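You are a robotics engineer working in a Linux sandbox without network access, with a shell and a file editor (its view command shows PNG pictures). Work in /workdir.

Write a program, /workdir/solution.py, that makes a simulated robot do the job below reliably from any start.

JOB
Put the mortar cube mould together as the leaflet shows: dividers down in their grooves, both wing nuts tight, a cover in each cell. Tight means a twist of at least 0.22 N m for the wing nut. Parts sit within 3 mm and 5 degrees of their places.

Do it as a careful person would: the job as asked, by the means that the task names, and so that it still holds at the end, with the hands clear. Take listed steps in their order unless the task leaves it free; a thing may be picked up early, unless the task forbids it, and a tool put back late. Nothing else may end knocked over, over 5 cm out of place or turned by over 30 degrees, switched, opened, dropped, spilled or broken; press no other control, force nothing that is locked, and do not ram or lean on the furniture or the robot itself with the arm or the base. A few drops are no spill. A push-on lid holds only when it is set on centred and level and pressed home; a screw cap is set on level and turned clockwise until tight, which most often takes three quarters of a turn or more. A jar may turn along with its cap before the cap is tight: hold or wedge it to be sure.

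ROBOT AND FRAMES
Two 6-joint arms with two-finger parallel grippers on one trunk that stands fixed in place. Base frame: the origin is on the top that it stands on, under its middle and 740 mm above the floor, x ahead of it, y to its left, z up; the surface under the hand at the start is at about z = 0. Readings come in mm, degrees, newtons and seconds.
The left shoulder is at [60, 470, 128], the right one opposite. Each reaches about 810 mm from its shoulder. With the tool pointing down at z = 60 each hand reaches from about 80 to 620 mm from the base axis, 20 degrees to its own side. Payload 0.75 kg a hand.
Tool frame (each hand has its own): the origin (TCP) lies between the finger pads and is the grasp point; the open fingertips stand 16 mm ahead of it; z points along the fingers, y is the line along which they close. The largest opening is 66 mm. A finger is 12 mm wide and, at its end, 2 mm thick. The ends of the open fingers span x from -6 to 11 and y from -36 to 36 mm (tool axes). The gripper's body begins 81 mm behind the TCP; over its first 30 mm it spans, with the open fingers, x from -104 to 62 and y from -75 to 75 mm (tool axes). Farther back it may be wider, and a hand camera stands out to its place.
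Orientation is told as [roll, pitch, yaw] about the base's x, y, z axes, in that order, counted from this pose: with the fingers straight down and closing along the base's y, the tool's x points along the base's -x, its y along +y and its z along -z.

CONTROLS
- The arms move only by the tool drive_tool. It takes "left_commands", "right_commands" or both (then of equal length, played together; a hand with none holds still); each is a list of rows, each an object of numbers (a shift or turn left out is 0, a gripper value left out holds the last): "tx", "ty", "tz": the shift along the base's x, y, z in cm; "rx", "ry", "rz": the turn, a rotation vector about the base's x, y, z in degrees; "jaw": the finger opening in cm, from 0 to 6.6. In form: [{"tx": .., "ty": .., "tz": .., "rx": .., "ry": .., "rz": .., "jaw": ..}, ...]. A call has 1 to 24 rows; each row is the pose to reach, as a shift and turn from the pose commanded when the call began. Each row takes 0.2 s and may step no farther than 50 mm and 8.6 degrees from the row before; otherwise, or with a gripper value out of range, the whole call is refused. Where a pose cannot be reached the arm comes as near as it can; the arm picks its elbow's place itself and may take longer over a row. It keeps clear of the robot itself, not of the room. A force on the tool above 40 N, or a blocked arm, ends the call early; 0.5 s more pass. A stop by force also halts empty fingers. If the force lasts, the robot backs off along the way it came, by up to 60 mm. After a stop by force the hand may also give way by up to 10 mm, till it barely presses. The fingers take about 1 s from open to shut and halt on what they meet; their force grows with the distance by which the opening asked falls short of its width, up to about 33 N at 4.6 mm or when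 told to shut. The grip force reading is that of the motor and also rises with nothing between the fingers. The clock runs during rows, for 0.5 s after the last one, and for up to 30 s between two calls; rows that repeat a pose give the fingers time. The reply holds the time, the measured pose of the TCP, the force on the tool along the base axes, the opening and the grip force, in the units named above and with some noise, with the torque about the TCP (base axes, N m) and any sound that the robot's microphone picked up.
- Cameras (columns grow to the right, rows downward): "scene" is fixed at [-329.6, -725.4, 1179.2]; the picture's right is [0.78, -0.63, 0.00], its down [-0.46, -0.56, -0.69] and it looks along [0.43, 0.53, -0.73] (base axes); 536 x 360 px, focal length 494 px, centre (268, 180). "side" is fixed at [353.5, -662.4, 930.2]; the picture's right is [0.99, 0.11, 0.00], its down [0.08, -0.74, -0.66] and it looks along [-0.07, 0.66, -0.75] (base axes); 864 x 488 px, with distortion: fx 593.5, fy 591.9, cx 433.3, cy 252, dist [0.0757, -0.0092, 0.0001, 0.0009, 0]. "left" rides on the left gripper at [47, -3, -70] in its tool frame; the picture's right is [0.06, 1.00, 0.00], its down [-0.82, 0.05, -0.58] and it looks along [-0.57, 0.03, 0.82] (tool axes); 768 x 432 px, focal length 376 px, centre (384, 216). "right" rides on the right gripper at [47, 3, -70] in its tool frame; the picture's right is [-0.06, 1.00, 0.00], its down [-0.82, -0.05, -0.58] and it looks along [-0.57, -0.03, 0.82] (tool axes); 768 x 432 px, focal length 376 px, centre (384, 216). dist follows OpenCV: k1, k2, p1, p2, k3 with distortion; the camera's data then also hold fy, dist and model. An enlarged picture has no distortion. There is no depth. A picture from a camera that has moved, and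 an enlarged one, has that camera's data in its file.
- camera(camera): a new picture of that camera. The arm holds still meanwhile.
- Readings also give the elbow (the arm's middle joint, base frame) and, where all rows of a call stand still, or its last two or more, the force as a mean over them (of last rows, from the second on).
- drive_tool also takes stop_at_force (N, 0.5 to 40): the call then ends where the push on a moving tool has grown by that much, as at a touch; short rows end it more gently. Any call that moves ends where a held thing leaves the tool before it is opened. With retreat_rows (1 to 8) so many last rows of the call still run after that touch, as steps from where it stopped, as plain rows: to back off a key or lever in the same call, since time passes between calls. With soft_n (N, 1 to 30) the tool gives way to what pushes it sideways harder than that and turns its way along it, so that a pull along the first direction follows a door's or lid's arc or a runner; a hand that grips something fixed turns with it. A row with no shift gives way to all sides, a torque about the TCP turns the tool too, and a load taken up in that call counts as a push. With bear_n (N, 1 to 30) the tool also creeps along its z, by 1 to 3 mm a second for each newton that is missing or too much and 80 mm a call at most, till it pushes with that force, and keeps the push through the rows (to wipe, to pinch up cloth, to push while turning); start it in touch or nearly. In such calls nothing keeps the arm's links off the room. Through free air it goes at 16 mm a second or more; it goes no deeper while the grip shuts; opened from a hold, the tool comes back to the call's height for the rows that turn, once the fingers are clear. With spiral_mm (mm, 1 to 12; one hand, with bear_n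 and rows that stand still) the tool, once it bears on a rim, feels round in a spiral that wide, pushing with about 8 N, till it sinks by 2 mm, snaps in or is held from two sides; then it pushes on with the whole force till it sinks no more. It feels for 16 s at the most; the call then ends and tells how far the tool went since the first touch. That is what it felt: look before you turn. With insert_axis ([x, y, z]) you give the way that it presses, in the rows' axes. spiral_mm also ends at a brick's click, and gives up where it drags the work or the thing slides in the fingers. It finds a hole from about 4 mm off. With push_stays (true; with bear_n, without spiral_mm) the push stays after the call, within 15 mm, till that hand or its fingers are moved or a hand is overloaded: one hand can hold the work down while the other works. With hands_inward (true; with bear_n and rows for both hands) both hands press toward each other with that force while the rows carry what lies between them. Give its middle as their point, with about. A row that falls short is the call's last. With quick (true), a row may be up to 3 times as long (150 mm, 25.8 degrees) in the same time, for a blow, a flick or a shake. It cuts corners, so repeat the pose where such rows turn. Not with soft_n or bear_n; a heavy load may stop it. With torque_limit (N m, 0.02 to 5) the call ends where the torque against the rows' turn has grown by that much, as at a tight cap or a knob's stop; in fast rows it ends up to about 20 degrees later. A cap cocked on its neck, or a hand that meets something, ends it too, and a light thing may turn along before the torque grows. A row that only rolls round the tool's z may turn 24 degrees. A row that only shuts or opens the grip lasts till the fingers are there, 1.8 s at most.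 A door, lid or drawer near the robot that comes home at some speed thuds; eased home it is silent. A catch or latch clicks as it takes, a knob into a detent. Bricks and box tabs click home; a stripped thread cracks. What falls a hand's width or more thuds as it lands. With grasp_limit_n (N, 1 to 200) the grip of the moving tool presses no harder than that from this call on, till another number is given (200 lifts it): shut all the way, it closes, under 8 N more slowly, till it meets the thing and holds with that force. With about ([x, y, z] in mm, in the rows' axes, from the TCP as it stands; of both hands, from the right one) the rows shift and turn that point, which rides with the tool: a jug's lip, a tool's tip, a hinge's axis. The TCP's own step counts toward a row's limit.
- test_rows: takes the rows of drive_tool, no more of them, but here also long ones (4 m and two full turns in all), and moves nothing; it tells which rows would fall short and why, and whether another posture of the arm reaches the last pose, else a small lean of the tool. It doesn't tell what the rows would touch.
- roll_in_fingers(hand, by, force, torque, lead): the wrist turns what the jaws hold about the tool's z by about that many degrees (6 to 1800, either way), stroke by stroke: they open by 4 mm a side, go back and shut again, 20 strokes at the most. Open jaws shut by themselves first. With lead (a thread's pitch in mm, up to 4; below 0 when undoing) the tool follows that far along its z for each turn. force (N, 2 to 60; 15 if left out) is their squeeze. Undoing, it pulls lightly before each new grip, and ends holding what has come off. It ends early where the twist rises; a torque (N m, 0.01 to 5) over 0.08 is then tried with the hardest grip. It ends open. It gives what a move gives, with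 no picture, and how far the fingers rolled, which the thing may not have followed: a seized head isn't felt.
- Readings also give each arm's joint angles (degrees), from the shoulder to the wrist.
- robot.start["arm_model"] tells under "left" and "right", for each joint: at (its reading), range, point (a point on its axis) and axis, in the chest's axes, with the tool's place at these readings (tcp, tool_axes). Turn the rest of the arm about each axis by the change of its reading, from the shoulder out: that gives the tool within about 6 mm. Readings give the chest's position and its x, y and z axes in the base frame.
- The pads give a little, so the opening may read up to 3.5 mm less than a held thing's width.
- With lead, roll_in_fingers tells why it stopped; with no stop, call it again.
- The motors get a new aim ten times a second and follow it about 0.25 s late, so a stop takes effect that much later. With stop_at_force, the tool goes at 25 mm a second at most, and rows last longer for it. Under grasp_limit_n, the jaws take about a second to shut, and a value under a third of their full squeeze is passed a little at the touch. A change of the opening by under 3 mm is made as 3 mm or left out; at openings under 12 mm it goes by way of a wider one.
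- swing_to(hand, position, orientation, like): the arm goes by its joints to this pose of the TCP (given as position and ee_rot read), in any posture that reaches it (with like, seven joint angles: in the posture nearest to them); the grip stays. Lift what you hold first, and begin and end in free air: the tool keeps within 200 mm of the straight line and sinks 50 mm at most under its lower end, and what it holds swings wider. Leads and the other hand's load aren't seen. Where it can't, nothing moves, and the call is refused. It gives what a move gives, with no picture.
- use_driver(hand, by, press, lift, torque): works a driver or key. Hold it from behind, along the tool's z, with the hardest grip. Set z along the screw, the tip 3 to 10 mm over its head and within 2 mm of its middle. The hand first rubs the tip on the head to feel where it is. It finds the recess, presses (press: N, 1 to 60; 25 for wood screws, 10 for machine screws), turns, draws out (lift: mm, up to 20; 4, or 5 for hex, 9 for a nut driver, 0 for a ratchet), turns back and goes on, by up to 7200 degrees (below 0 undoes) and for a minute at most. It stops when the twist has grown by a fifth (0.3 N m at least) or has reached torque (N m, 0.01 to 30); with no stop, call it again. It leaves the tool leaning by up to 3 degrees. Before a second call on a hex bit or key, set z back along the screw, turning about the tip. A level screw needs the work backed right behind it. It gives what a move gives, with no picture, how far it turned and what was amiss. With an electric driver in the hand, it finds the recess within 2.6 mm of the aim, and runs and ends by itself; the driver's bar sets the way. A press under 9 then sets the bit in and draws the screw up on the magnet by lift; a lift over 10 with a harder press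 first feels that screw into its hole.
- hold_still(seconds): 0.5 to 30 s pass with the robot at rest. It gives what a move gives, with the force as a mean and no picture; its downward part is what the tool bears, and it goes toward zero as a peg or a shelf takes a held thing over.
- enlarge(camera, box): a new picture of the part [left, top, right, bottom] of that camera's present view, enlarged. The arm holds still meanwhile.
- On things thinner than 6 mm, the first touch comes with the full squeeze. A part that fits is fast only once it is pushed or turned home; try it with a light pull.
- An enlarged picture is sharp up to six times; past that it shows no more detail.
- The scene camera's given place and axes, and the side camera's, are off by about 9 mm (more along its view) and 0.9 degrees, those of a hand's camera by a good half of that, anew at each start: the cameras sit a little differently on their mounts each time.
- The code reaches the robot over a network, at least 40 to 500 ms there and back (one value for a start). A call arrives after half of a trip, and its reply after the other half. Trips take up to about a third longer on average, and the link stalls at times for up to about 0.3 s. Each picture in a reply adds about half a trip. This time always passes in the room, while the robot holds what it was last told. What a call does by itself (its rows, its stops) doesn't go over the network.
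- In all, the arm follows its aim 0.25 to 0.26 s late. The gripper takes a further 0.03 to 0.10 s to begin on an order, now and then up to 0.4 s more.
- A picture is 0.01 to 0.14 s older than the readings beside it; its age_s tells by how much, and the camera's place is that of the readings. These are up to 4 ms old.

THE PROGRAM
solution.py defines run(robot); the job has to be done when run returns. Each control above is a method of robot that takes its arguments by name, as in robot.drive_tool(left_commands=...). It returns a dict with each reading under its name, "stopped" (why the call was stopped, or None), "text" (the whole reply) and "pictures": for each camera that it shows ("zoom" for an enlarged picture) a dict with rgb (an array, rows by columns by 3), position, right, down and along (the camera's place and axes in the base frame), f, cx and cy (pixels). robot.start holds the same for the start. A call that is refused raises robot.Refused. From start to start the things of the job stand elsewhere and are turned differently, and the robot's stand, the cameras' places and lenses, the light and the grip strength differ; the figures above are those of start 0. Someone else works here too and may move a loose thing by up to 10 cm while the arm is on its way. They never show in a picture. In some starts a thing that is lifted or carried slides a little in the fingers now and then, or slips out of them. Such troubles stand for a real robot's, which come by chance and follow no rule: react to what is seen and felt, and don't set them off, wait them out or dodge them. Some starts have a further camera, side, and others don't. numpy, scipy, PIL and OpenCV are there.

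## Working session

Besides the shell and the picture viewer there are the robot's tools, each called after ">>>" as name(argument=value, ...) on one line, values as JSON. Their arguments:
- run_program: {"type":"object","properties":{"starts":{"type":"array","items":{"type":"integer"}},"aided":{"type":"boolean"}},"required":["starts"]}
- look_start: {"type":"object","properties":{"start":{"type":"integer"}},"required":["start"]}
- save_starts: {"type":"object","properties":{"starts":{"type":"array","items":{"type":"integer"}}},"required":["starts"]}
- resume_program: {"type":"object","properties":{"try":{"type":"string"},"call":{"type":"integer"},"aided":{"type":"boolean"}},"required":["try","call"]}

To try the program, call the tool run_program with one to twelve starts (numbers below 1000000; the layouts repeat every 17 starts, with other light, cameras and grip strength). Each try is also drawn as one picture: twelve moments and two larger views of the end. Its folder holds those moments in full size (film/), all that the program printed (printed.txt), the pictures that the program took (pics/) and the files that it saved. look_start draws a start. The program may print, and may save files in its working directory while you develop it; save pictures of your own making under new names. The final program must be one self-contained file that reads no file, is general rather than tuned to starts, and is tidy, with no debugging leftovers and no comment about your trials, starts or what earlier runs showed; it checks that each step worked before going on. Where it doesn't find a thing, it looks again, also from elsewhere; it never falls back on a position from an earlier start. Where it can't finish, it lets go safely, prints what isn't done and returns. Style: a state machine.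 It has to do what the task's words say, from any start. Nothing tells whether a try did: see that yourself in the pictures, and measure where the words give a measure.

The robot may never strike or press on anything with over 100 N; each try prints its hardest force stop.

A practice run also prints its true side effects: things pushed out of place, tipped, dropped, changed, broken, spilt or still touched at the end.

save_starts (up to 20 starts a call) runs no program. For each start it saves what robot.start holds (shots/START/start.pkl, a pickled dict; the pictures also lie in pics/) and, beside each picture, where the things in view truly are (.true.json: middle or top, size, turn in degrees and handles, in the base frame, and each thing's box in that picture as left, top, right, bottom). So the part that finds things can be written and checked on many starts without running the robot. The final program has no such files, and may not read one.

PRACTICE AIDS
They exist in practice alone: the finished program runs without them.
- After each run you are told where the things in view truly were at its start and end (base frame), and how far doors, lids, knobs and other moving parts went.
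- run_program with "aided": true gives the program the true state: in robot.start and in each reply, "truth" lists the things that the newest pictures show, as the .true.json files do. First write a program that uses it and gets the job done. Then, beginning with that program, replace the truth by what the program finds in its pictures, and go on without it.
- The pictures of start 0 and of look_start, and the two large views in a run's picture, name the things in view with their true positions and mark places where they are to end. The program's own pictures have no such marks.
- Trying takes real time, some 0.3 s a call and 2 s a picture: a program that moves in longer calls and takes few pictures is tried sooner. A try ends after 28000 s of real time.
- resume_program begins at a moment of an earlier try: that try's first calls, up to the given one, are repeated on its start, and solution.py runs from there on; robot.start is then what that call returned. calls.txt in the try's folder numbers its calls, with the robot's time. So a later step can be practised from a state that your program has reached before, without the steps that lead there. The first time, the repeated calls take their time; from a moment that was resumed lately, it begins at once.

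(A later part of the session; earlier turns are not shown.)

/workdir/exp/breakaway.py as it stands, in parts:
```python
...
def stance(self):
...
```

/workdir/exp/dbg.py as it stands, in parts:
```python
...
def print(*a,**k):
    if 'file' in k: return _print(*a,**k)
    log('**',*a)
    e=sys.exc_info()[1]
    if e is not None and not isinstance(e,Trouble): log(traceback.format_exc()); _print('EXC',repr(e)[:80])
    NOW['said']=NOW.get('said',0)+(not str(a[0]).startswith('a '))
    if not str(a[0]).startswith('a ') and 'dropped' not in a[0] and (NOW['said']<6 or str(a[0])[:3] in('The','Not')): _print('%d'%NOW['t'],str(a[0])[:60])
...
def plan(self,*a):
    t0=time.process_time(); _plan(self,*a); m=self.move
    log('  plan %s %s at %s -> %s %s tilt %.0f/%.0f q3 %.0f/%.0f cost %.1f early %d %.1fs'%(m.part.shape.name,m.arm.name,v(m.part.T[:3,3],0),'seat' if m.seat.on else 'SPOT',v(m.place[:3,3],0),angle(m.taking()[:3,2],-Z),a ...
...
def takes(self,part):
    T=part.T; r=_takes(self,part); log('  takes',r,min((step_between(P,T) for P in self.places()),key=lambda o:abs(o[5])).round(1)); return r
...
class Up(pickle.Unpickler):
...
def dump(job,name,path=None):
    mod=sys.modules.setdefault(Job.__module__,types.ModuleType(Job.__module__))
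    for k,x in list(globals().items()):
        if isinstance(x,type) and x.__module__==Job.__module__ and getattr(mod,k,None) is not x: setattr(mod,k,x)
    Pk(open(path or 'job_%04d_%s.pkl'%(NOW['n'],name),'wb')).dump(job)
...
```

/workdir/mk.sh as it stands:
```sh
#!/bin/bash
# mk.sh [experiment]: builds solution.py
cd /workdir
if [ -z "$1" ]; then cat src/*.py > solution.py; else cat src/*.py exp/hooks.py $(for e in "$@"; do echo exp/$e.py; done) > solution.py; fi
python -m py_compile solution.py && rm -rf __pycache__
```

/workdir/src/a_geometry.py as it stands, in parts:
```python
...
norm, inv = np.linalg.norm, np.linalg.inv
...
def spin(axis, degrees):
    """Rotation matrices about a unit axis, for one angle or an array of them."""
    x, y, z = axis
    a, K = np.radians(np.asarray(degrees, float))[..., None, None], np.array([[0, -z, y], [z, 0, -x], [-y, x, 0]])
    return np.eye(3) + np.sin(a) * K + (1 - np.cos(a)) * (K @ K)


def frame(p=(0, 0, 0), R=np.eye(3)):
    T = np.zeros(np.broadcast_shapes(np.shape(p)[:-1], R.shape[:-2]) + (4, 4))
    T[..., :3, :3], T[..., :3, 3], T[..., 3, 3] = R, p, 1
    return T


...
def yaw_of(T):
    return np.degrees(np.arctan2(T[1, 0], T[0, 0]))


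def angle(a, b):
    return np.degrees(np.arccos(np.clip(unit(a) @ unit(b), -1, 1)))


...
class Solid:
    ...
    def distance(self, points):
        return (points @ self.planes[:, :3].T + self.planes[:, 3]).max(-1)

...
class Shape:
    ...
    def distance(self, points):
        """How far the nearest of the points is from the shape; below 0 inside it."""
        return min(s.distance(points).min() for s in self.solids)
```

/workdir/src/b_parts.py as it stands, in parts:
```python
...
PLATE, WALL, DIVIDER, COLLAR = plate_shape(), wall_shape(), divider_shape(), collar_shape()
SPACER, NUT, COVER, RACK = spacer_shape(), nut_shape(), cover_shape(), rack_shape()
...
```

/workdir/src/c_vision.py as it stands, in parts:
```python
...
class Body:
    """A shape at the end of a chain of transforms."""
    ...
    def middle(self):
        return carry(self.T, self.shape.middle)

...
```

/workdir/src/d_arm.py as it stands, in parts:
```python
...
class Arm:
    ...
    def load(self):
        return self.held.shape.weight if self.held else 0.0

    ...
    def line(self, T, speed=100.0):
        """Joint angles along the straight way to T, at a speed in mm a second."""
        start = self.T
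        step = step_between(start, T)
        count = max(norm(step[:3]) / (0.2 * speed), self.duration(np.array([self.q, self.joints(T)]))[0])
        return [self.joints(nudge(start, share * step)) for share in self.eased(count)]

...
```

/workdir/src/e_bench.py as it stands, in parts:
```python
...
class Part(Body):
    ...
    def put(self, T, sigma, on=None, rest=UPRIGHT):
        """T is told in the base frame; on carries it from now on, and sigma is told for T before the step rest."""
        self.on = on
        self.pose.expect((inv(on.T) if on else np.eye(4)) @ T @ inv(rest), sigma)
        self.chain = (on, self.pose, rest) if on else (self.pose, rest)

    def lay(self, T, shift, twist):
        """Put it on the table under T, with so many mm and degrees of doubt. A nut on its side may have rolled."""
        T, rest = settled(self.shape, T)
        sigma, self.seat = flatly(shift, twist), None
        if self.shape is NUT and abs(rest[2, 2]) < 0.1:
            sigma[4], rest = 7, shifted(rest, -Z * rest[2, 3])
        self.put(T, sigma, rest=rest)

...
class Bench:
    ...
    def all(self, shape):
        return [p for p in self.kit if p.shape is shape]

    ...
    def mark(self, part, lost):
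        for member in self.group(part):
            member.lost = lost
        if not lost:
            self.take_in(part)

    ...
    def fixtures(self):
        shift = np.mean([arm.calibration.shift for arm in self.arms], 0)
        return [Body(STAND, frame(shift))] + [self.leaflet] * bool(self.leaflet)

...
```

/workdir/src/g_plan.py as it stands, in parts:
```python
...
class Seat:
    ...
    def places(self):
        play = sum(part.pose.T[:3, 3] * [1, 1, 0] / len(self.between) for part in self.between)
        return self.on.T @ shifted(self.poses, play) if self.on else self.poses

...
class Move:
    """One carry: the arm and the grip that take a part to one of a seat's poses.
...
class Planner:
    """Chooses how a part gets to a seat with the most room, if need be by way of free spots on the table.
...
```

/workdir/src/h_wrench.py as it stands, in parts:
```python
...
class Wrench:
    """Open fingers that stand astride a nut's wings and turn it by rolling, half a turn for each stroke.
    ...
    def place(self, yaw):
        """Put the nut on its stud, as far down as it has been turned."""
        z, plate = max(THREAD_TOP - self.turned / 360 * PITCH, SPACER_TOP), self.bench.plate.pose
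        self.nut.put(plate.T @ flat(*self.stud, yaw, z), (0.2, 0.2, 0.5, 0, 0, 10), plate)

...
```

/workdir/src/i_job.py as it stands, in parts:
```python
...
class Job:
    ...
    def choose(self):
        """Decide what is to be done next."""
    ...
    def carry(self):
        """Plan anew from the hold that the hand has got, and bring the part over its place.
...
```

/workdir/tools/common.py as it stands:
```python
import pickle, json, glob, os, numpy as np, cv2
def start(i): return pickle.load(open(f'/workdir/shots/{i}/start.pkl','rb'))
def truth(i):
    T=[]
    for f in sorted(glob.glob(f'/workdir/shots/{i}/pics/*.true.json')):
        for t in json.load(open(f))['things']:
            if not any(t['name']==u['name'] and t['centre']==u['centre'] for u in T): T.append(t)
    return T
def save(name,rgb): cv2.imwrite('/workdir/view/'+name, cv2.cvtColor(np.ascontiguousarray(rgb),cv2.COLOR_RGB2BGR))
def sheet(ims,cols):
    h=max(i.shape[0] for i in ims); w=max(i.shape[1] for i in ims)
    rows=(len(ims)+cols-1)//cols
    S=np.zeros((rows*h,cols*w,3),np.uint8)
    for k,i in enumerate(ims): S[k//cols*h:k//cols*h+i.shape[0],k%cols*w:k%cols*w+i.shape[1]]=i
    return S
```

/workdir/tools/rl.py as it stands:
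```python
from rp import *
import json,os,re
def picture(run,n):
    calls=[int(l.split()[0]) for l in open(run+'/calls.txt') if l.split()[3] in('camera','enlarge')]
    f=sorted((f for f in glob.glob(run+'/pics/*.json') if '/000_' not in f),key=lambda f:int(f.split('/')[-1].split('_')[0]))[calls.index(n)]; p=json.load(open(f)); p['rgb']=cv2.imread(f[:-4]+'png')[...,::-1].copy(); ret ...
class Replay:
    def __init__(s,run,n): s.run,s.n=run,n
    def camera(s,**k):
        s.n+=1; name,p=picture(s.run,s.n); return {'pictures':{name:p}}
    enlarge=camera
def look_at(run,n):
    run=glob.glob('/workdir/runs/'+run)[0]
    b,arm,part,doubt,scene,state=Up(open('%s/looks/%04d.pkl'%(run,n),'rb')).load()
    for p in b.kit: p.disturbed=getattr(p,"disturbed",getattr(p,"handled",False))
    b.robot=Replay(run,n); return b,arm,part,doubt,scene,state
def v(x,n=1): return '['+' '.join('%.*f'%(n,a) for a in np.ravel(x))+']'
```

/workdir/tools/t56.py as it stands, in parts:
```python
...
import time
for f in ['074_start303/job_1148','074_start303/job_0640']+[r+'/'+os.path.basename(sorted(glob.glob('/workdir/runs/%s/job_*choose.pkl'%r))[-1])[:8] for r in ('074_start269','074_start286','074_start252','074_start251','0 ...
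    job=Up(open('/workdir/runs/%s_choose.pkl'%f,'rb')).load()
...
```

```bash
cd /workdir; cp -r src backup/src_1805; cat src/g_plan.py
```

```text
# ---------------------------------------------------------------- how to take a part and where to put it

PAD = np.array([4.0, 0, 8])


class Grip:
    """A way to hold a part: the hand's pose in the part's frame, and the width between the pads.

    The open hand may come with a lean, which the part takes on as the fingers shut.
    """

    def __init__(self, point, closing, along, width, slack, back=0.0, cost=0.0, lean=0.0):
        R = np.c_[np.cross(closing, along), closing, along]
        self.T, self.coming = (frame(point, R @ spin(X, a)) @ frame(-PAD - back * Z) for a in (0, lean))
        self.width, self.opening, self.cost = width, min(width + slack, FULL_OPENING), cost


def grips_of(shape):
    def family(point, closing, width, slack, tilt, along=-Z, cost=0.0, leans=(), **more):
        """Grips that close either way along a line, with the hand tilted about it by up to so many degrees."""
        ways = [(slack, 0, cost), (8, 0, cost + 1.5)] + [(slack, lean, cost + 1.5) for lean in leans]
        grips = [Grip(point, side * closing, spin(closing, a) @ along, width, play, cost=price, lean=lean, **more)
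                 for side in (1, -1) for a in range(-tilt, tilt + 1, 10) for play, lean, price in ways]
        return [g for g in grips if Body(PALM, g.T).distance(Body(shape, UPRIGHT)) > 0]

    def around(*more, **named):
        return [g for closing in spin(Z, range(0, 180, 30)) @ X for g in family(more[0], closing, *more[1:], **named)]

    def across_height(point, width, slack, alongs, cost=2, **more):
        return [g for along in alongs for g in family(point, Z, width, slack, 40, along, cost, **more)]

    if shape is WALL:
        return family((0, 0, 34), Y, 14, 16, 50, leans=(-10, 10)) + [
            g for x in (0, -35, 35, -70, 70) for g in across_height((x, 0, 25), 50, 16, (Y, -Y), cost=2 + (x / 20) ** 2)]
    if shape is DIVIDER:
        return (family((0, 0, 28), X, 6, 13, 60) + family((0, 0, 39), X, 6, 13, 50, cost=1.5)
                + family((0, 0, 30), Y, 57, 9, 130, cost=2) + family((0, 0, 41), Y, 57, 9, 40, cost=2.5)
                + across_height((0, 0, 25), 50, 14, (X, -X)))
    if shape is COLLAR:
        return [g for side in (-1, 1) for g in family((0, side * 31.45, 12), Y, 4, 16, 50)]
    if shape is SPACER:
        return around((0, 0, 12), 22, 16, 120)
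    if shape is COVER:
        return (around((0, 0, 31), 20, 18, 90)
                + [g for closing in (X, Y) for g in family((0, 0, 8), closing, 53, 12, 180, cost=3)]
                + [g for side in (X, Y, -X, -Y) for g in across_height(19.5 * side + 4.85 * Z, 9.7, 12, [-side], cost=4)])
    return family((0, 0, 19), X, 44, 14, 150, back=2.5) + across_height((0, 0, 6.5), 13, 14, (Y, -Y), back=4, leans=(-29, 29))


GRIPS = {shape: grips_of(shape) for shape in (WALL, DIVIDER, COLLAR, SPACER, COVER, NUT)}


class Seat:
    """Where a part is to go: its poses that count as right, and how far below its entry it rests.

    From the height guided on down, the part slides home by itself; the fingers may let it go early where they
    would be in the way, and must where they would make it bind. A seat between parts shifts with their play.
    """

    def __init__(self, shape, poses, depth, guided=0.0, on=None, between=()):
        self.shape, self.poses, self.depth, self.guided = shape, np.array(poses), depth, guided
        self.on, self.between = on, between
        self.early = (24 if shape is COLLAR else 0, max(guided - 4, 0)) if on else (0, Planner.RISE)

    def places(self):
        play = sum(part.pose.T[:3, 3] * [1, 1, 0] / len(self.between) for part in self.between)
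        return self.on.T @ shifted(self.poses, play) if self.on else self.poses

    def takes(self, part):
        """Count the part as fitted if it stands here, and tell whether it does."""
        T = inv(self.on.T) @ part.T
        pose = min(self.poses, key=lambda pose: abs(wrap(yaw_of(T) - yaw_of(pose))))
        off = step_between(*(each @ frame(self.shape.middle) for each in (pose, T)))
        twist = abs(off[5]) if self.shape not in (SPACER, NUT) else 0
        down = -2.5 - (THREAD_TOP - SPACER_TOP) * (self.shape is NUT) < off[2] < 2.5
        right = not part.lost and norm(off[:2]) < 3 and down and norm(off[3:5]) < 4.5 and twist < 5
        part.seat = self if right else None
        if right:
            part.put(self.on.T @ flat(*carry(T, self.shape.middle)[:2], yaw_of(T), pose[2, 3]), flatly(0.3, 0.3), self.on)
        return right


def leaflet_steps(plate, walls):
    """The seats on the plate, step by step."""
    def seats(shape, places, z, top, guided, step, between=()):
        return [Seat(shape, [flat(x, 0, yaw, z) for yaw in range(0, 360, step)], top - z, guided, plate.pose, between)
                for x in places]

    studs = (STUD_X, -STUD_X)
    return [[Seat(WALL, [flat(0, y, yaw, PLATE_TOP)], PIN_TOP - PLATE_TOP, 5, plate.pose)
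             for y, yaw in ((PIN_Y, 0), (-PIN_Y, 180))],
            seats(DIVIDER, GROOVES, PLATE_TOP, WALL_TOP, 28, 180, walls),
            seats(COLLAR, [0], WALL_TOP, STUD_TOP, 30.5, 180),
            seats(SPACER, studs, LUG_TOP, STUD_TOP, 16, 15),
            seats(NUT, studs, THREAD_TOP, THREAD_TOP + 2, 2.5, 15),
            seats(COVER, CELLS, WALL_TOP - PLUG, WALL_TOP + 20, 3.5, 90, walls)]


class Move:
    """One carry: the arm and the grip that take a part to one of a seat's poses.

    The hand takes it so many mm higher (rise) and lets it go so many mm higher (early) for the fingers to have room.
    """

    def __init__(self, cost, part, arm, grip, seat, number, rise, early):
        self.cost, self.part, self.arm, self.grip = cost, part, arm, grip
        self.seat, self.number, self.rise, self.early = seat, number, rise, early

    @property
    def place(self):
        return self.seat.places()[self.number]

    @property
    def off(self):
        """Where the part is, from its place along the base's axes."""
        return self.part.T[:3, 3] - self.place[:3, 3]

    @property
    def foot(self):
        """How high the corners of the part's foot are over its place."""
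        points = self.part.shape.points
        return carry(inv(self.place) @ self.part.T, points[points[:, 2] < 0.1])[:, 2]

    @property
    def hold(self):
        """The hand's pose in the part's frame."""
        return inv(self.part.T) @ self.arm.hand.T

    def taking(self, back=0.0):
        return shifted(self.part.T @ self.grip.coming @ frame(-Z * back), Z * self.rise)

    def setting(self, height, aside=(0, 0)):
        """The hand's pose that has the part so high over its place."""
        return shifted(self.place, np.r_[aside, height]) @ (self.hold if self.arm.held else self.grip.T)

    def in_reach(self, bench):
        taking = self.arm.held or bench.reaches(self.arm, [self.taking(APPROACH), self.taking()])
        return taking and bench.reaches(self.arm, [self.setting(self.seat.depth + 12), self.setting(self.early)])


class Planner:
    """Chooses how a part gets to a seat with the most room, if need be by way of free spots on the table.

    Its costs are arrays by arm, pose and grip, and infinite for what cannot be done.
    """

    RELAY, RISE = 4.0, 10.5

    def __init__(self, bench, part, carry=None):
        """With carry, the Move that has the part in hand, it goes on from the hold that the hand has."""
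        self.bench, self.part, self.terrain = bench, part, bench.terrain(but=part)
        self.grips = list(GRIPS[part.shape])
        if carry:
            self.grips.append(copy.copy(carry.grip))
            self.grips[-1].T, self.grips[-1].cost = carry.hold, np.inf
        self.openings, self.costs = np.array([(g.opening, g.cost) for g in self.grips]).T
        self.holds, self.comings = np.array([(g.T, g.coming) for g in self.grips]).swapaxes(0, 1)
        if carry:
            self.start, self.rises = np.full((2, 1, len(self.grips)), np.inf), np.zeros((1, len(self.grips)))
            self.start[bench.arms.index(carry.arm), 0, -1] = 0
        else:
            self.start, self.rises = self.taking(part.T[None])

    def batches(self, poses, holds, wanted):
        """For each opening: the numbers of the poses and grips that leave the hand steep enough, and its poses there."""
        steep = (poses[:, 2] @ holds[:, :, 2].T < -0.45) & wanted
        for opening in set(self.openings):
            pose, grip = np.nonzero(steep & (self.openings == opening))
            if len(pose):
                yield opening, pose, grip, poses[pose] @ holds[grip]

    def strain(self, hands, opening):
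        """The cost, by arm and column, of the open hand being at the poses in all these rows."""
        hands = np.array(hands)
        costs = np.array([arm.strain(arm.joints(hands), self.part.shape.weight).max(0) for arm in self.bench.arms])
        for hand in hands:
            chosen = np.isfinite(costs).any(0)
            fingers, palm = self.terrain.hand_room(hand[chosen], opening)
            cramped = ((3 / fingers.clip(1)) ** 2 + (12 / palm.clip(1)) ** 2) / len(hands)
            costs[:, chosen] += np.where((fingers < 1) | (palm < 4), np.inf, cramped)
        return costs + (np.degrees(np.arccos(-hands[0, :, 2, 2].clip(-1, 1))) / 35) ** 2

    def taking(self, poses):
        """The costs of taking the part from these poses, and how far the hand is raised for it."""
        costs, rises = np.full((2, len(poses), len(self.grips)), np.inf), np.zeros((len(poses), len(self.grips)))
        for opening, pose, grip, hands in self.batches(poses, self.comings, np.isfinite(self.costs)):
            rise = self.terrain.rise(hands, opening)
            pose, grip, hands, rise = (column[rise < self.RISE] for column in (pose, grip, hands, rise))
            hands, rises[pose, grip] = shifted(hands, np.outer(rise, Z)), np.maximum(rise - 1, 0)
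            passed = [hands @ frame(-Z * back) for back in (0, 20, APPROACH)] + [shifted(hands, Z * LIFT)]
            costs[:, pose, grip] = self.strain(passed, opening) + (rise / 5) ** 2
        return self.costs + costs, rises

    def early(self, seat, hands, opening):
        rise = self.terrain.rise(hands, opening)
        return np.clip(rise + 3 * (rise > 0), *seat.early)

    def setting(self, seat, wanted=True):
        costs = np.full((2, len(seat.poses), len(self.grips)), np.inf)
        for opening, pose, grip, hands in self.batches(seat.places(), self.holds, wanted):
            early = self.early(seat, hands, opening)
            low, high = shifted(hands, np.outer(early, Z)), shifted(hands, Z * (seat.depth + 8))
            fall = (early - seat.early[0]) / (12 if seat.on else 1)
            costs[:, pose, grip] = self.strain([low, high, low @ frame(-Z * 30)], opening) + fall
        return costs

    def spots(self, rests):
        """A seat made of these rests at places on the table that are well clear of everything."""
        shape = self.part.shape
        x, y = np.mgrid[190:470:20, -230:340:20].reshape(2, -1)
        points, skin = np.c_[x, y, 0 * x], np.vstack([shape.points, shape.skin[::3]])
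        points = points[np.all([norm((points - arm.shoulder)[:, :2], axis=1) > 290 for arm in self.bench.arms], 0)]
        poses = frame(points)[:, None] @ frame(R=spin(Z, np.arange(0, 360, 30)))

        def free(poses, rest):
            return self.terrain.room(poses, carry(rest, skin) * [1, 1, 0])[0] >= 12

        ring = np.vstack([r * spin(Z, np.arange(0, 360, 15)) @ X + Z * r / 2 for r in (25, 50, 80, 110)])
        openness = sum(self.terrain.room(frame(points), piece)[0] for piece in np.split(ring, 16))
        worth, chosen = np.where(free(poses, UPRIGHT).any(1), openness - norm(points - [280, 0, 0], axis=1) / 5, -np.inf), []
        for _ in range(4):
            best = np.argmax(worth)
            if np.isfinite(worth[best]):
                chosen += [T @ rest for rest in rests for T in poses[best][free(poses[best], rest)]]
            worth[norm(points - points[best], axis=1) < 90] = -np.inf
        return Seat(shape, chosen, 6 + shape.radius / 4)

    def options(self, seats, rests):
        """Seats that the part may go to next, with the costs from there on; rests are those allowed on the way."""
        options = [(seat, self.setting(seat, bool(rests) or np.isfinite(self.start).any(0))) for seat in seats]
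        if rests and len((spots := self.spots(rests)).poses):
            by_spot = setting = self.setting(spots)
            if seats:
                retaking = self.taking(np.array([settled(spots.shape, T)[0] for T in spots.poses]))[0]
                onward = np.min([costs.min(1, keepdims=True) for _, costs in options], 0)
                for _ in range(3):
                    by_spot = setting + self.RELAY + (retaking + onward).min((0, 2))[:, None]
                    onward = np.minimum(onward, by_spot.min(1, keepdims=True))
            options.append((spots, by_spot))
        return options

    def moves(self, seats, rests):
        """The cheapest few Moves toward these seats; with no seats, just to the table."""
        moves = []
        for seat, costs in self.options(seats, rests):
            costs = costs + self.start
            for index in np.argsort(costs, None)[:40]:
                arm, number, grip = np.unravel_index(index, costs.shape)
                if np.isfinite(costs.flat[index]):
                    early = self.early(seat, seat.places()[[number]] @ self.holds[grip], self.openings[grip])[0]
                    moves.append(Move(costs.flat[index], self.part, self.bench.arms[arm], self.grips[grip], seat, number,
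                                      self.rises[0, grip], early))
        return moves
```

```bash
cd /workdir; sed -n '/^class Bench/,$p' src/e_bench.py
```

```text
class Bench:
    """The robot's knowledge of the things around it, and the looks that keep it true."""

    AREA = (30, -380), (680, 620)
    CLIMBS = (0, 0), (6, 0), (9, 0), (12, 0), (16, 0), (20, 0), (20, 12), (30, 0), (35, 20)

    def __init__(self, robot):
        self.robot, self.arms = robot, [Arm(robot, "left"), Arm(robot, "right")]
        self.kit = [Part(shape) for shape, count in KIT.items() for _ in range(count)]
        (self.plate,), (rack,) = self.all(PLATE), self.all(RACK)
        for divider, x in zip(self.all(DIVIDER), RACK_SLOTS):
            divider.put(rack.T @ flat(x, 0, 0, RACK_FLOOR), (0.5, 1, 0.2, 0.2, 1, 0.5), rack.pose)
        self.leaflet, self.extent = None, np.array([(60.0, -200), (540, 575)])
        self.scene = robot.camera(camera="scene")["pictures"]["scene"]
        self.overhead = Pose(camera_frame(self.scene), (11, 0.7))

    def all(self, shape):
        return [p for p in self.kit if p.shape is shape]

    def group(self, part):
        """A part and what it carries."""
        return [part] + [p for p in self.kit if p.on is part.pose]

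    def missing(self):
        """The lost parts, without those that are lost with what carries them."""
        lost = [p for p in self.kit if p.lost]
        return [p for p in lost if not any(p.on is other.pose for other in lost)]

    def mark(self, part, lost):
        for member in self.group(part):
            member.lost = lost
        if not lost:
            self.take_in(part)

    def take_in(self, body):
        """Count the table as free up to where this body stands."""
        points = np.vstack([self.extent, carry(body.T, body.shape.points)[:, :2]])
        self.extent = np.array([points.min(0), points.max(0)])

    def fixtures(self):
        shift = np.mean([arm.calibration.shift for arm in self.arms], 0)
        return [Body(STAND, frame(shift))] + [self.leaflet] * bool(self.leaflet)

    def borders(self):
        """What may stand beyond the kit: the room's walls, and other work to the right."""
        right, (back, left) = self.extent[0, 1] - 18, self.extent[1] + 18
        foot = self.leaflet.T[0, 3] if self.leaflet else back
        blocks = [((-200, left, 0), (1000, 1000, 900)), ((back, -1000, 0), (1000, 1000, 900)),
                  ((150, -1000, 0), (back, right, 60)), ((150, -1000, 0), (back, right - 100, 100)),
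                  ((foot, -1000, 0), (1000, right - 60, 300))]
        return [Body(block_shape(low, high), UPRIGHT) for low, high in blocks]

    def terrain(self, but=None):
        away = [but] + [arm.held for arm in self.arms]
        return Terrain([p for p in self.kit if p not in away] + self.fixtures() + self.borders())

    def furnish(self, view, through=None):
        """Tell a view what stands in it; through is the arm whose camera it is."""
        view.bodies, view.screens = list(self.kit), self.fixtures()
        for arm in self.arms:
            hand = gripper(arm.hand, arm.gap)
            view.screens += hand[:2] if arm is through else hand + arm.limbs()
        return view

    def hand_view(self, arm):
        return self.furnish(View(self.robot.camera(camera=arm.name)["pictures"][arm.name], arm.hand, arm.mount), arm)

    def enlarged(self, low, high):
        return self.robot.enlarge(camera="scene", box=[*map(float, low), *map(float, high)])["pictures"]["zoom"]

    def scene_view(self, point, zoom):
        """An enlarged picture of the scene camera round a point."""
        whole = View(self.scene, self.overhead)
        half = whole.size / zoom / 2
        middle = whole.project(point)[0].clip(half, whole.size - half)
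        return self.furnish(View(self.enlarged(middle - half, middle + half), self.overhead))

    def overview(self):
        """All that the scene camera sees, put together from nine enlarged pictures at one exposure."""
        whole = self.robot.camera(camera="scene")["pictures"]["scene"]["rgb"]
        height, width = whole.shape[:2]
        rgb, third = cv2.resize(whole, None, fx=3, fy=3).astype(np.float32), np.array([width, height]) / 3
        for i, j in itertools.product((2, 1, 0), repeat=2):
            tile, patch = self.enlarged(third * (i, j), third * (i + 1, j + 1)), rgb[j * height:, i * width:][:height, :width]
            patch[:] = tile["rgb"] * np.median((patch + 1) / (tile["rgb"] + 1.0), (0, 1))
        return self.furnish(View(tile | {"rgb": rgb}, self.overhead))

    def find_leaflet(self, view):
        """Find the leaflet on its stand, which is in the way of hands and cameras."""
        self.leaflet = None
        self.furnish(view).bodies = []
        for _, T in Search(view, *self.AREA, LEAFLET).guesses(Pattern([(LEAFLET, UPRIGHT)], 360), 1):
            pose = Pose(T, flatly(8, 1))
            view.bodies = [Body(LEAFLET, pose)]
            Fit([view], [pose])
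            self.leaflet = Body(LEAFLET, pose.T)
            self.take_in(self.leaflet)
        self.furnish(view)

    def gaps(self, body):
        """The things near a body whose places are known, each with its distance from it."""
        return [(p, body.distance(p) if away > 5 else -5) for p in [p for p in self.kit if not p.lost] + self.fixtures()[:1]
                if (away := norm(body.middle - p.middle)) < body.shape.radius + p.shape.radius]

    def discover(self, view, far=False, least=0.52):
        """Find lost parts on the table that a view supports at least so well.

        From far off, a place where one was missed is passed over.
        """
        if not self.missing():
            return
        view.bodies = [p for p in self.kit if not p.lost]
        search = Search(view, *self.AREA, PLATE)
        for shape in KIT:
            wanted = [p for p in self.missing() if p.shape is shape]
            missed, finds = [p.middle for p in wanted if far], []
            rests = unlike(shape, rests_of(shape)) if any(p.disturbed for p in wanted) else LAID_OUT[shape]
            for rest in rests if wanted else ():
                members = [(p.shape, rest @ inv(wanted[0].T) @ p.T) for p in self.group(wanted[0])]
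                pattern = Pattern(members, shape.period if rest is UPRIGHT and len(members) == 1 else 360)
                finds += [(weight, T @ rest) for weight, T in search.finds(pattern, len(wanted) + 3, least)]
            for _, T in sorted(finds, key=lambda find: -find[0]):
                found = Body(shape, T)
                if wanted and all(gap > -2 for _, gap in self.gaps(found)) and all(norm(found.middle - m) > 8 for m in missed):
                    part = min(wanted, key=lambda p: norm(p.middle - found.middle))
                    wanted.remove(part)
                    part.lay(part.likelier(T), 2.5, 2)
                    self.mark(part, False)
                    for member in self.group(part):
                        search.cover(member)

    def rummage(self, view, part, place, least=0):
        """Find a lost part near a place, however it lies and whatever it lies on. Glints are easily taken for a nut."""
        shape, view.bodies = part.shape, [p for p in self.kit if not p.lost]
        least = max(least, 0.72 if shape is NUT else 0.66)
        known, table = view.bodies, Search(view, *self.AREA, shape).table
        view.bodies = [p for p in known if p.shape is shape]
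        search = Search(view, place[:2] - 100, place[:2] + 100, shape, table)
        search.discount([p for p in known if p.shape is not shape])
        guesses = [(score, T @ raised) for tumble in tumbles_of(shape) for height in (4, 45)
                   for raised in [shifted(tumble, Z * height)]
                   for score, T in search.guesses(Pattern([(shape, raised)], 360), 2, 0.1)]
        views = [copy.copy(view), self.scene_view(place, 3.5)]
        for view in views:
            view.screens = view.screens + known

        def trial(T, jolt=0):
            """The worth of a fit from near T, whether it can be believed, and its pose.

            The part has to rest on something, and only a clear sight of it outweighs a thing that it may have pushed away.
            """
            pose = Pose(nudge(T @ frame(shape.middle), jolt * Fit.random.normal(0, [4] * 3 + [700 / shape.radius] * 3)), (4, 9))
            ray = Pose(frame(R=views[0].T[:3, :3]), (0, 0, 12, 0, 0, 0))
            body = Body(shape, ray, inv(ray.T), pose, frame(-shape.middle))
            for view in views:
                view.bodies = [body]
            fit = Fit(views, [pose, ray])
            (support, length), gaps = fit.support(), self.gaps(body)
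            borne = min([carry(body.T, shape.points)[:, 2].min()] + [gap for _, gap in gaps]) < 4
            possible = borne and all(gap > -2 or support > 0.85 and p.shape is not shape for p, gap in gaps)
            seen = support > least and length > shape.plenty and fit.weakest([body]) > 0.5
            return (support - 0.5 + 0.1 * possible) * length, possible and seen, body.T

        trials = [trial(T) for _, T in sorted(guesses, key=lambda guess: -guess[0])[:24]]
        for rank in [0, 1, 2, 3] * 8 if len(trials) > 3 else ():
            trials.append(trial(sorted(trials, key=lambda each: -each[0])[rank][2], jolt=1))
        if finds := [each for each in trials if each[1]]:
            part.leave(part.likelier(max(finds, key=lambda find: find[0])[2]))
            self.mark(part, False)

    def align_scene(self, views, free):
        """Fit the scene camera to the parts, or with free both to each other."""
        parts = [p for p in self.kit if not p.lost]
        loose = [p for p in parts if free and not p.on]
        for part in loose:
            part.lay(part.T, 12, 2)
        for view in views:
            view.bodies = parts
        self.overhead.expect(self.overhead.T, (11, 0.7) if free else (5, 0.3))
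        Fit(views, [self.overhead] + [p.pose for p in loose])
        for part in loose:
            part.lay(part.T, *((0.15, 0.1) if part is self.plate else (2.5, 1.5)))

    def follow_plate(self):
        """Whether the scene camera shows that the plate has been pushed aside; it is then put where it is seen."""
        pose, view, trials = self.plate.pose, self.scene_view(self.plate.middle, 3), []
        T, doubt, view.bodies = pose.T, self.plate.doubt(0.15, 0.1), [p for p in self.group(self.plate) if not p.lost]
        for shift in (0.5, 4, 10, 10, 20, 20, 20):
            pose.expect(T, flatly(shift, shift / 2.5))
            support, length = Fit([view], [pose]).support()
            trials.append((support * (length > PLATE.plenty) - 0.12 * (shift > 1), pose.T))
        support, seen = max(trials, key=lambda trial: trial[0])
        moved = support > 0.45 and np.abs(carry(seen, PLATE.points) - carry(T, PLATE.points)).max() > 2.5
        pose.expect(*((seen, flatly(1, 0.4)) if moved else (T, doubt)))
        return moved

    def look(self, arm, part=None, doubt=None, scene=False):
        """Fit the hand and the things in sight to new pictures; what they don't bear out counts as lost.

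        A part that is asked for may be off by its given doubt or some times more, a loose wall may face
        the other way, and a held part may have slid or swung between the pads. Gives the hand's view.
        """
        views = [self.hand_view(arm)]
        if scene:
            views.append(self.scene_view(part.middle, 4 if part.shape.radius > 80 else 6))
        shown = [p for p in self.kit if p is part or any(len(Edges(view, p, 12)) > 3 for view in views)]
        known = [p for p in shown if not p.lost]
        before = {p.pose: (p.pose.T, p.doubt(0.15, 0.1)) for p in shown}
        before[arm.hand] = arm.T, 1.5 * arm.calibration.doubt(arm.q) + np.repeat([0.5, 0.1], 3) * (1 + arm.load / 2)
        guesses = [(1, 0, 0, UPRIGHT), (0.7, 1.5, 0.02, UPRIGHT), (0.7, 4, 0.05, UPRIGHT)]
        if not arm.calibration.ready:
            guesses[1:1] = [(0.8, 0, 0, UPRIGHT)] * 5
        elif arm.held:
            guesses += [(0.6, 2, 0.055, frame(-slide * SLIPS[:3] * arm.T[2, :3])) for slide in (11, 22)]
            guesses += [(0.55, 2, 0.055, frame(R=spin(Y, swing))) for swing in (20, -20, 35, -35, 50, -50)]
        elif part and part.shape is WALL and not part.on and part.T[2, 2] > 0.9:
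            guesses.insert(1, (1, 1, 0.01, frame(R=spin(Z, 180))))
        trials, shares = [], [0]
        for wanted, more, handicap, change in guesses:
            if min(shares) > wanted:
                break
            for pose, (T, sigma) in before.items():
                pose.expect(T, sigma + more * np.repeat([0.7, 0.15], 3) * (pose is arm.hand))
            if part:
                part.pose.expect(part.pose.T @ change, np.multiply(doubt, 1 + more * (SLIPS if arm.held else 1)))
            fit = Fit(views, list(before))
            supports = {p: (*fit.support(self.group(p)), fit.weakest(self.group(p))) for p in shown}
            shares = [fit.support(known)[0]] + ([np.mean(supports[part][::2])] if part else [])
            trials.append((np.mean(shares) - handicap, shares, supports, {pose: (pose.T, pose.spread) for pose in before}))
            _, shares, supports, after = max(trials, key=lambda trial: trial[0])
            if not known:
                break
        for pose, (T, spread) in after.items():
            pose.T, pose.spread = T, spread
        sure, missing = shares[0] > (0.55 if arm.calibration.ready else 0.68), self.missing()
        for p, (support, length, weakest) in supports.items():
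            seen, much = support > 0.5 and weakest > 0.33, length > p.shape.plenty
            if not (seen and sure):
                p.pose.expect(*before[p.pose])
            if p is part:
                p.support = min(support, weakest + 0.15)
                self.mark(p, not seen)
            elif much and p in missing and support > 0.65 and weakest > 0.5:
                self.mark(p, False)
            elif much and not p.on and support < 0.3 and (sure or arm.calibration.ready):
                self.mark(p, True)
        hand = arm.hand.T if sure else arm.T
        if shares[0] > 0.68 and not arm.held and arm.hand.doubt[3:].max() < 0.2:
            arm.calibration.learn(arm.q, arm.hand)
        arm.seen_at(hand)
        return views[0]

    def route(self, arm, goal, jaw=None):
        """Take the hand, and what it holds, to these joint angles over everything in the way."""
        terrain, routes = self.terrain(), []
        points = [finger_skin(max(arm.gap, jaw or 0)), PALM.skin]
        if arm.held:
            points.append(carry(chained(arm.held.chain[1:]), arm.held.shape.skin))

        def room(q):
            margin, lowest = terrain.room(arm.pose_at(q), np.vstack(points))
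            return np.minimum(margin, lowest / 2 - 6)

        def climb(q, lift, fold):
            """Up from q, if it can be straight up; a stretched arm moves its shoulder and its elbow one at a time."""
            above, flex = arm.joints(shifted(arm.pose_at(q), Z * 7.5 * lift)), max(55 - q[2], 0)
            if not fold and above[2] > 62 and arm.room(above) > 0 and np.abs(above - q).max() < 50:
                return [above]
            up, bends = lift + flex / 2, (0, flex, flex + fold) if flex else (fold,)
            return np.clip([q + [0, -up, bend, 0, up - bend, 0] for bend in bends], np.minimum(q, arm.low), arm.high)

        ends = room(np.array([arm.q, goal]))
        for lift, fold in self.CLIMBS:
            marks = [arm.q, *climb(arm.q, lift, fold), *climb(goal, lift, fold)[::-1], goal]
            marks = np.vstack([np.linspace(a, b, 8) for a, b in zip(marks, marks[1:])])
            marks[1:, 1] = np.maximum(marks[1:, 1], arm.farthest_back(marks[1:]))
            way = np.r_[0, np.cumsum(arm.duration(marks) + 1e-6)]

            def at(shares):
                return np.array([np.interp(shares * way[-1], way, column) for column in marks.T]).T

            passed = at(np.linspace(0, 1, int(3 * way[-1]) + 3)[1:-1])
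            gone = [np.max(np.abs(passed - q) * [1, 1, 1, 0.5, 0.5, 0.3], 1) for q in (arm.q, goal)]
            wanted = np.min([min(end, 0.4 * end) + degrees - 1 for end, degrees in zip(ends, gone)], 0).clip(max=24)
            margins = room(passed)
            spare = np.min(margins - wanted - 7 * (margins < 1))
            routes.append((spare, at(arm.eased(way[-1] * (2 if spare < -10 else 1)))))
            if spare >= 0:
                break
        spare, path = max(routes, key=lambda route: route[0])
        if spare < -20:
            raise Trouble("no clear way for the %s hand" % arm.name)
        for leg in np.split(path, [-7]) if len(path) > 24 else [path]:
            arm.follow(leg, jaw)
        if np.abs(arm.q - goal).max() > 2.5:
            arm.slide(arm.pose_at(goal), 50)
        if np.abs(arm.q - goal).max() > 4:
            raise Trouble("the %s hand fell short" % arm.name)

    def back_off(self, arm):
        """Draw the hand back along its fingers till they are clear."""
        hands = arm.T @ frame(-np.outer(APPROACH + np.array([0, 20, 40]), Z))
        clear = (self.terrain().hand_room(hands, arm.gap)[0] > 4) & (arm.room(arm.joints(hands)) > 0)
        arm.slide(hands[np.argmax(clear)], 60)

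    def park(self, but=None):
        """Take the arms out of each other's way and out of the scene camera's view."""
        for arm in self.arms:
            if arm is not but and np.abs(arm.q - arm.parked).max() > 4:
                self.route(arm, arm.parked)

    def reaches(self, arm, hands):
        self.park(but=arm)
        return arm.reaches(hands)

    def travel(self, arm, T, jaw=None):
        self.park(but=arm)
        self.route(arm, arm.joints(T), jaw)

    def gaze(self, arms, point, roll=0, distance=330):
        """Bring the camera of one of these arms to face a point, and give that arm; None where none can."""
        terrain = self.terrain()
        for tilt, arm in itertools.product((0, -20, 20, -35, 35), arms):
            x, y, _ = point - arm.shoulder
            R = spin(Z, np.degrees(np.arctan2(y, x))) @ spin(Y, -tilt) @ spin(Z, roll) @ DOWN
            T = frame(point - R @ carry(arm.mount.T, Z * distance), R)
            if arm.room(arm.joints(T)) > 3 and min(terrain.hand_room(T, FULL_OPENING)) >= 24 and self.reaches(arm, [T]):
                self.travel(arm, T, FULL_OPENING)
                return arm
```

```bash
cd /workdir; cat tools/dev.py | head -60; cat tools/rp.py; sed -n '/^class Part/,/^class Pattern/p' src/c_vision*.py | head -120
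```

```text
import sys,time; sys.path.insert(0,'/workdir/tools')
from common import *
for f in sorted(glob.glob('/workdir/src/*.py')): exec(compile(open(f).read(),f,'exec'))
exec(open('/workdir/exp/hooks.py').read())
class Rb:
    def __init__(s,i): s.start=start(i); s.start['truth']=truth(i)
    def hold_still(s,**k): return s.start
    def camera(s,**k): return s.start
from dev import *
import pickle
class Up(pickle.Unpickler):
    def persistent_load(s,k): return None if k=='robot' else np.zeros(k[1],np.uint8) if isinstance(k,tuple) else globals()[k]
    def find_class(s,m,n): return globals()[n] if n in globals() and 'numpy' not in m else super().find_class(m,n)
def load(p): return Up(open(sorted(glob.glob('/workdir/runs/'+p))[-1],'rb')).load()
```

```bash
cd /workdir; cat > /tmp/d.py <<'E'
import json,glob,numpy as np,cv2
img=np.full((760,1100,3),255,np.uint8)
col={'mould wall':(0,0,255),'divider':(0,160,0),'filling collar':(255,0,0),'spacer':(0,160,255),'cell cover':(200,0,200),'wing nut':(0,0,0),'mould plate':(128,128,128)}
def P(x,y): return (int(680-y),int(720-x))
for n in range(17):
    f=glob.glob('shots/%d/**/*scene*.true.json'%n,recursive=True)[0]
    t=json.load(open(f)); t=t if isinstance(t,list) else t.get('things',t)
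    for x in t:
        if x['name'] in col:
            c=np.array(x['centre'][:2]); y=np.radians(x['yaw']); L={'mould wall':105,'filling collar':140,'mould plate':144}.get(x['name'],0); d=L*np.array([np.cos(y),np.sin(y)])
            cv2.circle(img,P(*c),5,col[x['name']],-1); cv2.line(img,P(*(c-d)),P(*(c+d)),col[x['name']],1)
for s in (470,-470): 
    for r in (110,250,600): cv2.circle(img,P(60,s),r,(100,100,100),1)
cv2.circle(img,P(0,0),55,(0,0,0),2)
for g in range(0,701,100): cv2.putText(img,str(g),P(g,670),0,.4,(0,0,0))
for g in range(-400,701,100): cv2.putText(img,str(g),P(-20,g),0,.4,(0,0,0))
cv2.imwrite('view/a.png',img)
E
python /tmp/d.py
```

```text
(no output)
```

View /workdir/view/a.png

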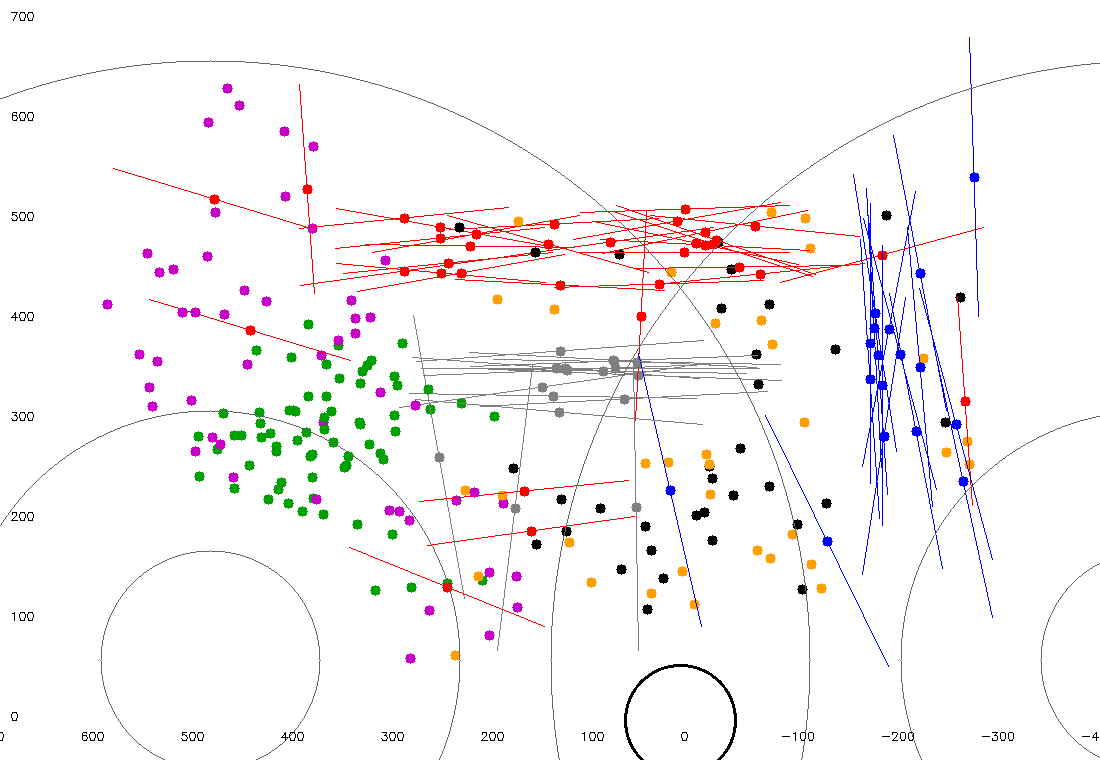

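```bash
cd /workdir; sed -n '/^class Part/,/^class [A-Z][a-z]*[:(]/p' src/c_vision.py src/c_vision_find.py src/e_bench.py | head -110; sed -n '/^def settled/,/^def /p' src/*.py | head -30; ls -d runs/06[1-9]* runs/07[4-6]* | sed 's/runs.//' | tr '\n' ' '
```

```text
class Part(Body):
    """A thing at its pose on the table, on another thing or in a hand.

    A lost part keeps the pose where it was last thought to be. A disturbed one may lie in any way.
    """

    def __init__(self, shape):
        self.shape, self.pose = shape, Pose(UPRIGHT, (0, 0))
        self.put(frame(X * 5000), (0, 0))
        self.lost, self.disturbed, self.seat, self.support, self.falls = True, False, None, 0.0, []

    def put(self, T, sigma, on=None, rest=UPRIGHT):
        """T is told in the base frame; on carries it from now on, and sigma is told for T before the step rest."""
        self.on = on
        self.pose.expect((inv(on.T) if on else np.eye(4)) @ T @ inv(rest), sigma)
        self.chain = (on, self.pose, rest) if on else (self.pose, rest)

    def lay(self, T, shift, twist):
        """Put it on the table under T, with so many mm and degrees of doubt. A nut on its side may have rolled."""
        T, rest = settled(self.shape, T)
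        sigma, self.seat = flatly(shift, twist), None
        if self.shape is NUT and abs(rest[2, 2]) < 0.1:
            sigma[4], rest = 7, shifted(rest, -Z * rest[2, 3])
        self.put(T, sigma, rest=rest)

    def leave(self, T):
        """Put it at T, where it has fallen: on the table if that agrees, and else free in all ways."""
        self.lay(T, 2, 2)
        if np.abs(carry(self.T, self.shape.points) - carry(T, self.shape.points))[:, 2].max() > 3:
            self.put(T, (2, 3), rest=frame(-self.shape.middle))

    def vanish(self):
        """It has fallen from the hand; all that is known is where."""
        self.falls = [self.middle]
        self.put(shifted(self.T, X * 5000), (0, 0))

    def likelier(self, T):
        """T, or the pose upside down that looks the same, whichever is more like the pose that it had."""
        if self.shape in REVERSIBLE and 2 * T[2, 2] + T[:3, 0] @ self.T[:3, 0] < 0:
            return T @ frame(2 * self.shape.middle, spin(Y, 180))
        return T

    @property
    def haunts(self):
        """Where to look for it first: where it last seemed to be, and where it has fallen from the hand."""
        return [self.middle][:int(self.middle[0] < 1000)] + [place for place in self.falls if norm(place - self.middle) > 40]

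    def doubt(self, shift, twist):
        """Its present doubt, but so many mm and degrees at least in the ways that it can move."""
        return np.maximum(self.pose.doubt, np.repeat([shift, twist], 3)) * (self.pose.sigma > 0)


class Terrain:
def settled(shape, T):
    """The pose that a part takes when it is let go at T on the table, and the rest that it is then in."""
    rest = max(rests_of(shape), key=lambda rest: rest[2, :3] @ T[2, :3])
    return flat(*carry(T, shape.middle)[:2], yaw_of(T @ inv(rest))) @ rest, rest

# ---------------------------------------------------------------- fitting shapes to pictures


class Pose:
    """A rigid transform that a fit may change; sigma is its doubt in its own axes (mm, degrees)."""

    def __init__(self, T, sigma):
        self.expect(T, sigma)

    def expect(self, T, sigma):
        self.T, self.prior = T.copy(), T.copy()
        sigma = np.asarray(sigma, float)
        self.sigma = np.repeat(sigma, 3) if len(sigma) == 2 else sigma
        self.spread = np.diag(self.sigma ** 2)

    @property
    def doubt(self):
        return np.sqrt(np.diag(self.spread))


def flatly(shift, twist):
061_start198 061_start199 061_start200 061_start201 061_start202 061_start203 061_start204 061_start205 061_start206 061_start207 061_start208 061_start209 062_start210 062_start211 062_start212 062_start213 062_start214 062_start215 062_start216 062_start217 062_start218 062_start219 063_start210 063_start219 064_start219 065_start220 065_start221 065_start222 065_start223 065_start224 065_start225 065_start226 065_start227 065_start228 065_start229 065_start230 065_start231 066_start232 066_start233 066_start234 066_start235 066_start236 066_start237 066_start238 066_start239 066_start240 066_start241 067_start242 067_start243 067_start244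 067_start245 067_start246 067_start247 067_start248 067_start249 067_start250 067_start251 067_start252 067_start253 068_start252 069_start252 074_start251 074_start252 074_start254 074_start255 074_start265 074_start269 074_start286 074_start303 075_start320 075_start337 075_start354 075_start371 076_start256 076_start257 076_start258 
```

```bash
cd /workdir/tools; cat > t57.py <<'E'
from rl import *
import sys,time
base={}
for r in sorted(glob.glob('/workdir/runs/06[1-6]_*')+glob.glob('/workdir/runs/07[4-6]_*')):
    f=sorted(glob.glob(r+'/job_*choose.pkl'))
    if f and int(f[0].split('_')[-2])<45: base[int(r.split('start')[-1])%17]=f[0]
def get(f):
    job=Up(open(f,'rb')).load()
    for p in job.bench.kit: p.disturbed=False
    return job
pool={}
for n,f in base.items():
    job=get(f)
    for p in job.bench.kit:
        if not p.lost and p.shape is not DIVIDER: pool.setdefault(p.shape.name,[]).append(p.T)
def mingap(b):
    ps=[p for p in b.kit if p.shape is not DIVIDER and not p.lost]
    return min(a.distance(c) for a,c in itertools.combinations(ps,2))
if sys.argv[1]=='gaps':
    print(sorted(base),[round(mingap(get(f).bench)) for f in base.values()]); sys.exit()
Move.in_reach=lambda s,b: True
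for seed in range(int(sys.argv[1]),int(sys.argv[2])):
    rng=np.random.default_rng(seed); n=sorted(base)[seed%len(base)]; job=get(base[n]); b=job.bench; t0=time.time()
    placed=[]; fix=b.fixtures()
    for p in sorted((p for p in b.kit if p.shape is not DIVIDER),key=lambda p:(p.shape is not PLATE,-p.shape.radius)):
        for k in range(3000):
            L=pool[p.shape.name]; T=L[rng.integers(len(L))] if p.shape is not PLATE else p.T if k==0 else T0
            T0=T; c=carry(T,p.shape.middle)*[1,1,0]
            yaw=rng.uniform(0,360) if p.shape.radius<60 else rng.normal(0,5 if p.shape is PLATE else 10)+180*rng.integers(2)
            T=frame(c+np.r_[rng.normal(0,12 if p.shape is PLATE else 22+k/30,2),0],spin(Z,yaw))@frame(-c)@T
            body=Body(p.shape,T); m=body.middle
            if min(norm((m-a.shoulder)[:2]) for a in b.arms)>(590) or min(norm((m-a.shoulder)[:2]) for a in b.arms)<175 or m[0]<55 or m[1]<-285 or m[1]>580: continue
            if all(body.distance(o)>18 for o in placed if norm(o.middle-m)<o.shape.radius+p.shape.radius+30) and all(body.distance(o)>18 for o in fix): break
        p.lay(T,1,1); b.mark(p,False); placed.append(Body(p.shape,p.T))
    start=copy.deepcopy([(p.shape.name,p.T) for p in b.kit]); relays=0; notes=[]
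    for it in range(40):
        seats=job.open_seats
        if not seats: break
        if seats[0].shape is COVER and not job.tightened:
            job.tightened=3
            for nut in b.all(NUT):
                w=Wrench(b,nut); w.place(0)
                try: s=w.stance(); notes+=['lean %.0f'%angle(s[1],-Z)]*int(angle(s[1],-Z)>15)
                except Trouble: notes.append('NO STANCE %s'%v(nut.T[:2,3],0))
        parts=[p for p in b.all(seats[0].shape) if not p.seat]
        try: job.plan([Planner(b,p) for p in parts],seats)
        except Trouble:
            notes.append('NO WAY %s %s -> %s'%(parts[0].shape.name,[v([*p.middle[:2],yaw_of(p.T)],0) for p in parts],[v(s.places()[0][:2,3],0) for s in seats]))
            pickle.dump(start,open('/tmp/lay%d.pkl'%seed,'wb'))
            for p,s in zip(parts,seats): p.put(s.places()[0],(1,1),s.on); p.lost=False; s.takes(p)
            continue
        m=job.move
        if m.cost>16: notes.append('%s %.0f'%(m.part.shape.name[:4],m.cost))
        if m.seat.on: m.part.put(m.place,(1,1),m.seat.on); assert m.seat.takes(m.part)
        else: m.part.lay(m.place,1,1); relays+=1
    print(seed,n,'plate',v([*b.plate.T[:2,3],yaw_of(b.plate.T)],0),'relays',relays,*notes,'LOOP' if seats else '','%.0fs'%(time.time()-t0),flush=True)
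E
export OMP_NUM_THREADS=1; python t57.py gaps; (timeout 500 python t57.py 0 17 > /tmp/a0.txt 2>&1 &  timeout 500 python t57.py 17 34 > /tmp/a1.txt 2>&1; wait); cat /tmp/a0.txt /tmp/a1.txt
```

```text
[0, 1, 2, 3, 4, 5, 6, 7, 8, 9, 10, 11, 12, 13, 14, 15, 16] [25, 20, 12, 24, 20, 23, 17, 22, 22, 17, 23, 20, 15, 15, 34, 22, 23]
0 0 plate [343 99 -90] relays 2 wing 18  55s
1 1 plate [384 80 -84] relays 0  14s
2 2 plate [348 -4 88] relays 1  35s
3 3 plate [311 43 103] relays 2  57s
4 4 plate [373 148 -97] relays 1  23s
5 5 plate [340 127 87] relays 1  22s
6 6 plate [313 144 -77] relays 2  32s
7 7 plate [351 68 -91] relays 2 wing 19  34s
8 8 plate [241 205 1] relays 2  45s
9 9 plate [326 34 -95] relays 1 wing 17  34s
10 10 plate [178 146 167] relays 2 lean 24  21s
11 11 plate [341 122 -90] relays 2  36s
12 12 plate [361 68 -90] relays 1  22s
13 13 plate [368 82 -84] relays 3  60s
17 0 plate [329 83 95] relays 1  21s
18 1 plate [388 82 92] relays 1  19s
19 2 plate [358 18 85] relays 1  21s
20 3 plate [323 54 91] relays 2  33s
21 4 plate [332 160 88] relays 0  13s
22 5 plate [328 114 -96] relays 2 wing 16  55s
23 6 plate [343 118 100] relays 2  53s
24 7 plate [341 76 -84] relays 2  31s
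25 8 plate [251 182 -168] relays 2  45s
26 9 plate [359 45 -100] relays 0  16s
27 10 plate [199 130 179] relays 3 lean 24  40s
28 11 plate [324 122 84] relays 3 wing 18  57s
29 12 plate [350 57 -92] relays 1  42s
30 13 plate [345 79 -86] relays 1  20s
31 14 plate [234 36 -0] relays 1 lean 20  18s
```

```bash
cd /workdir; ./mk.sh dbg
```

```text
(no output)
```

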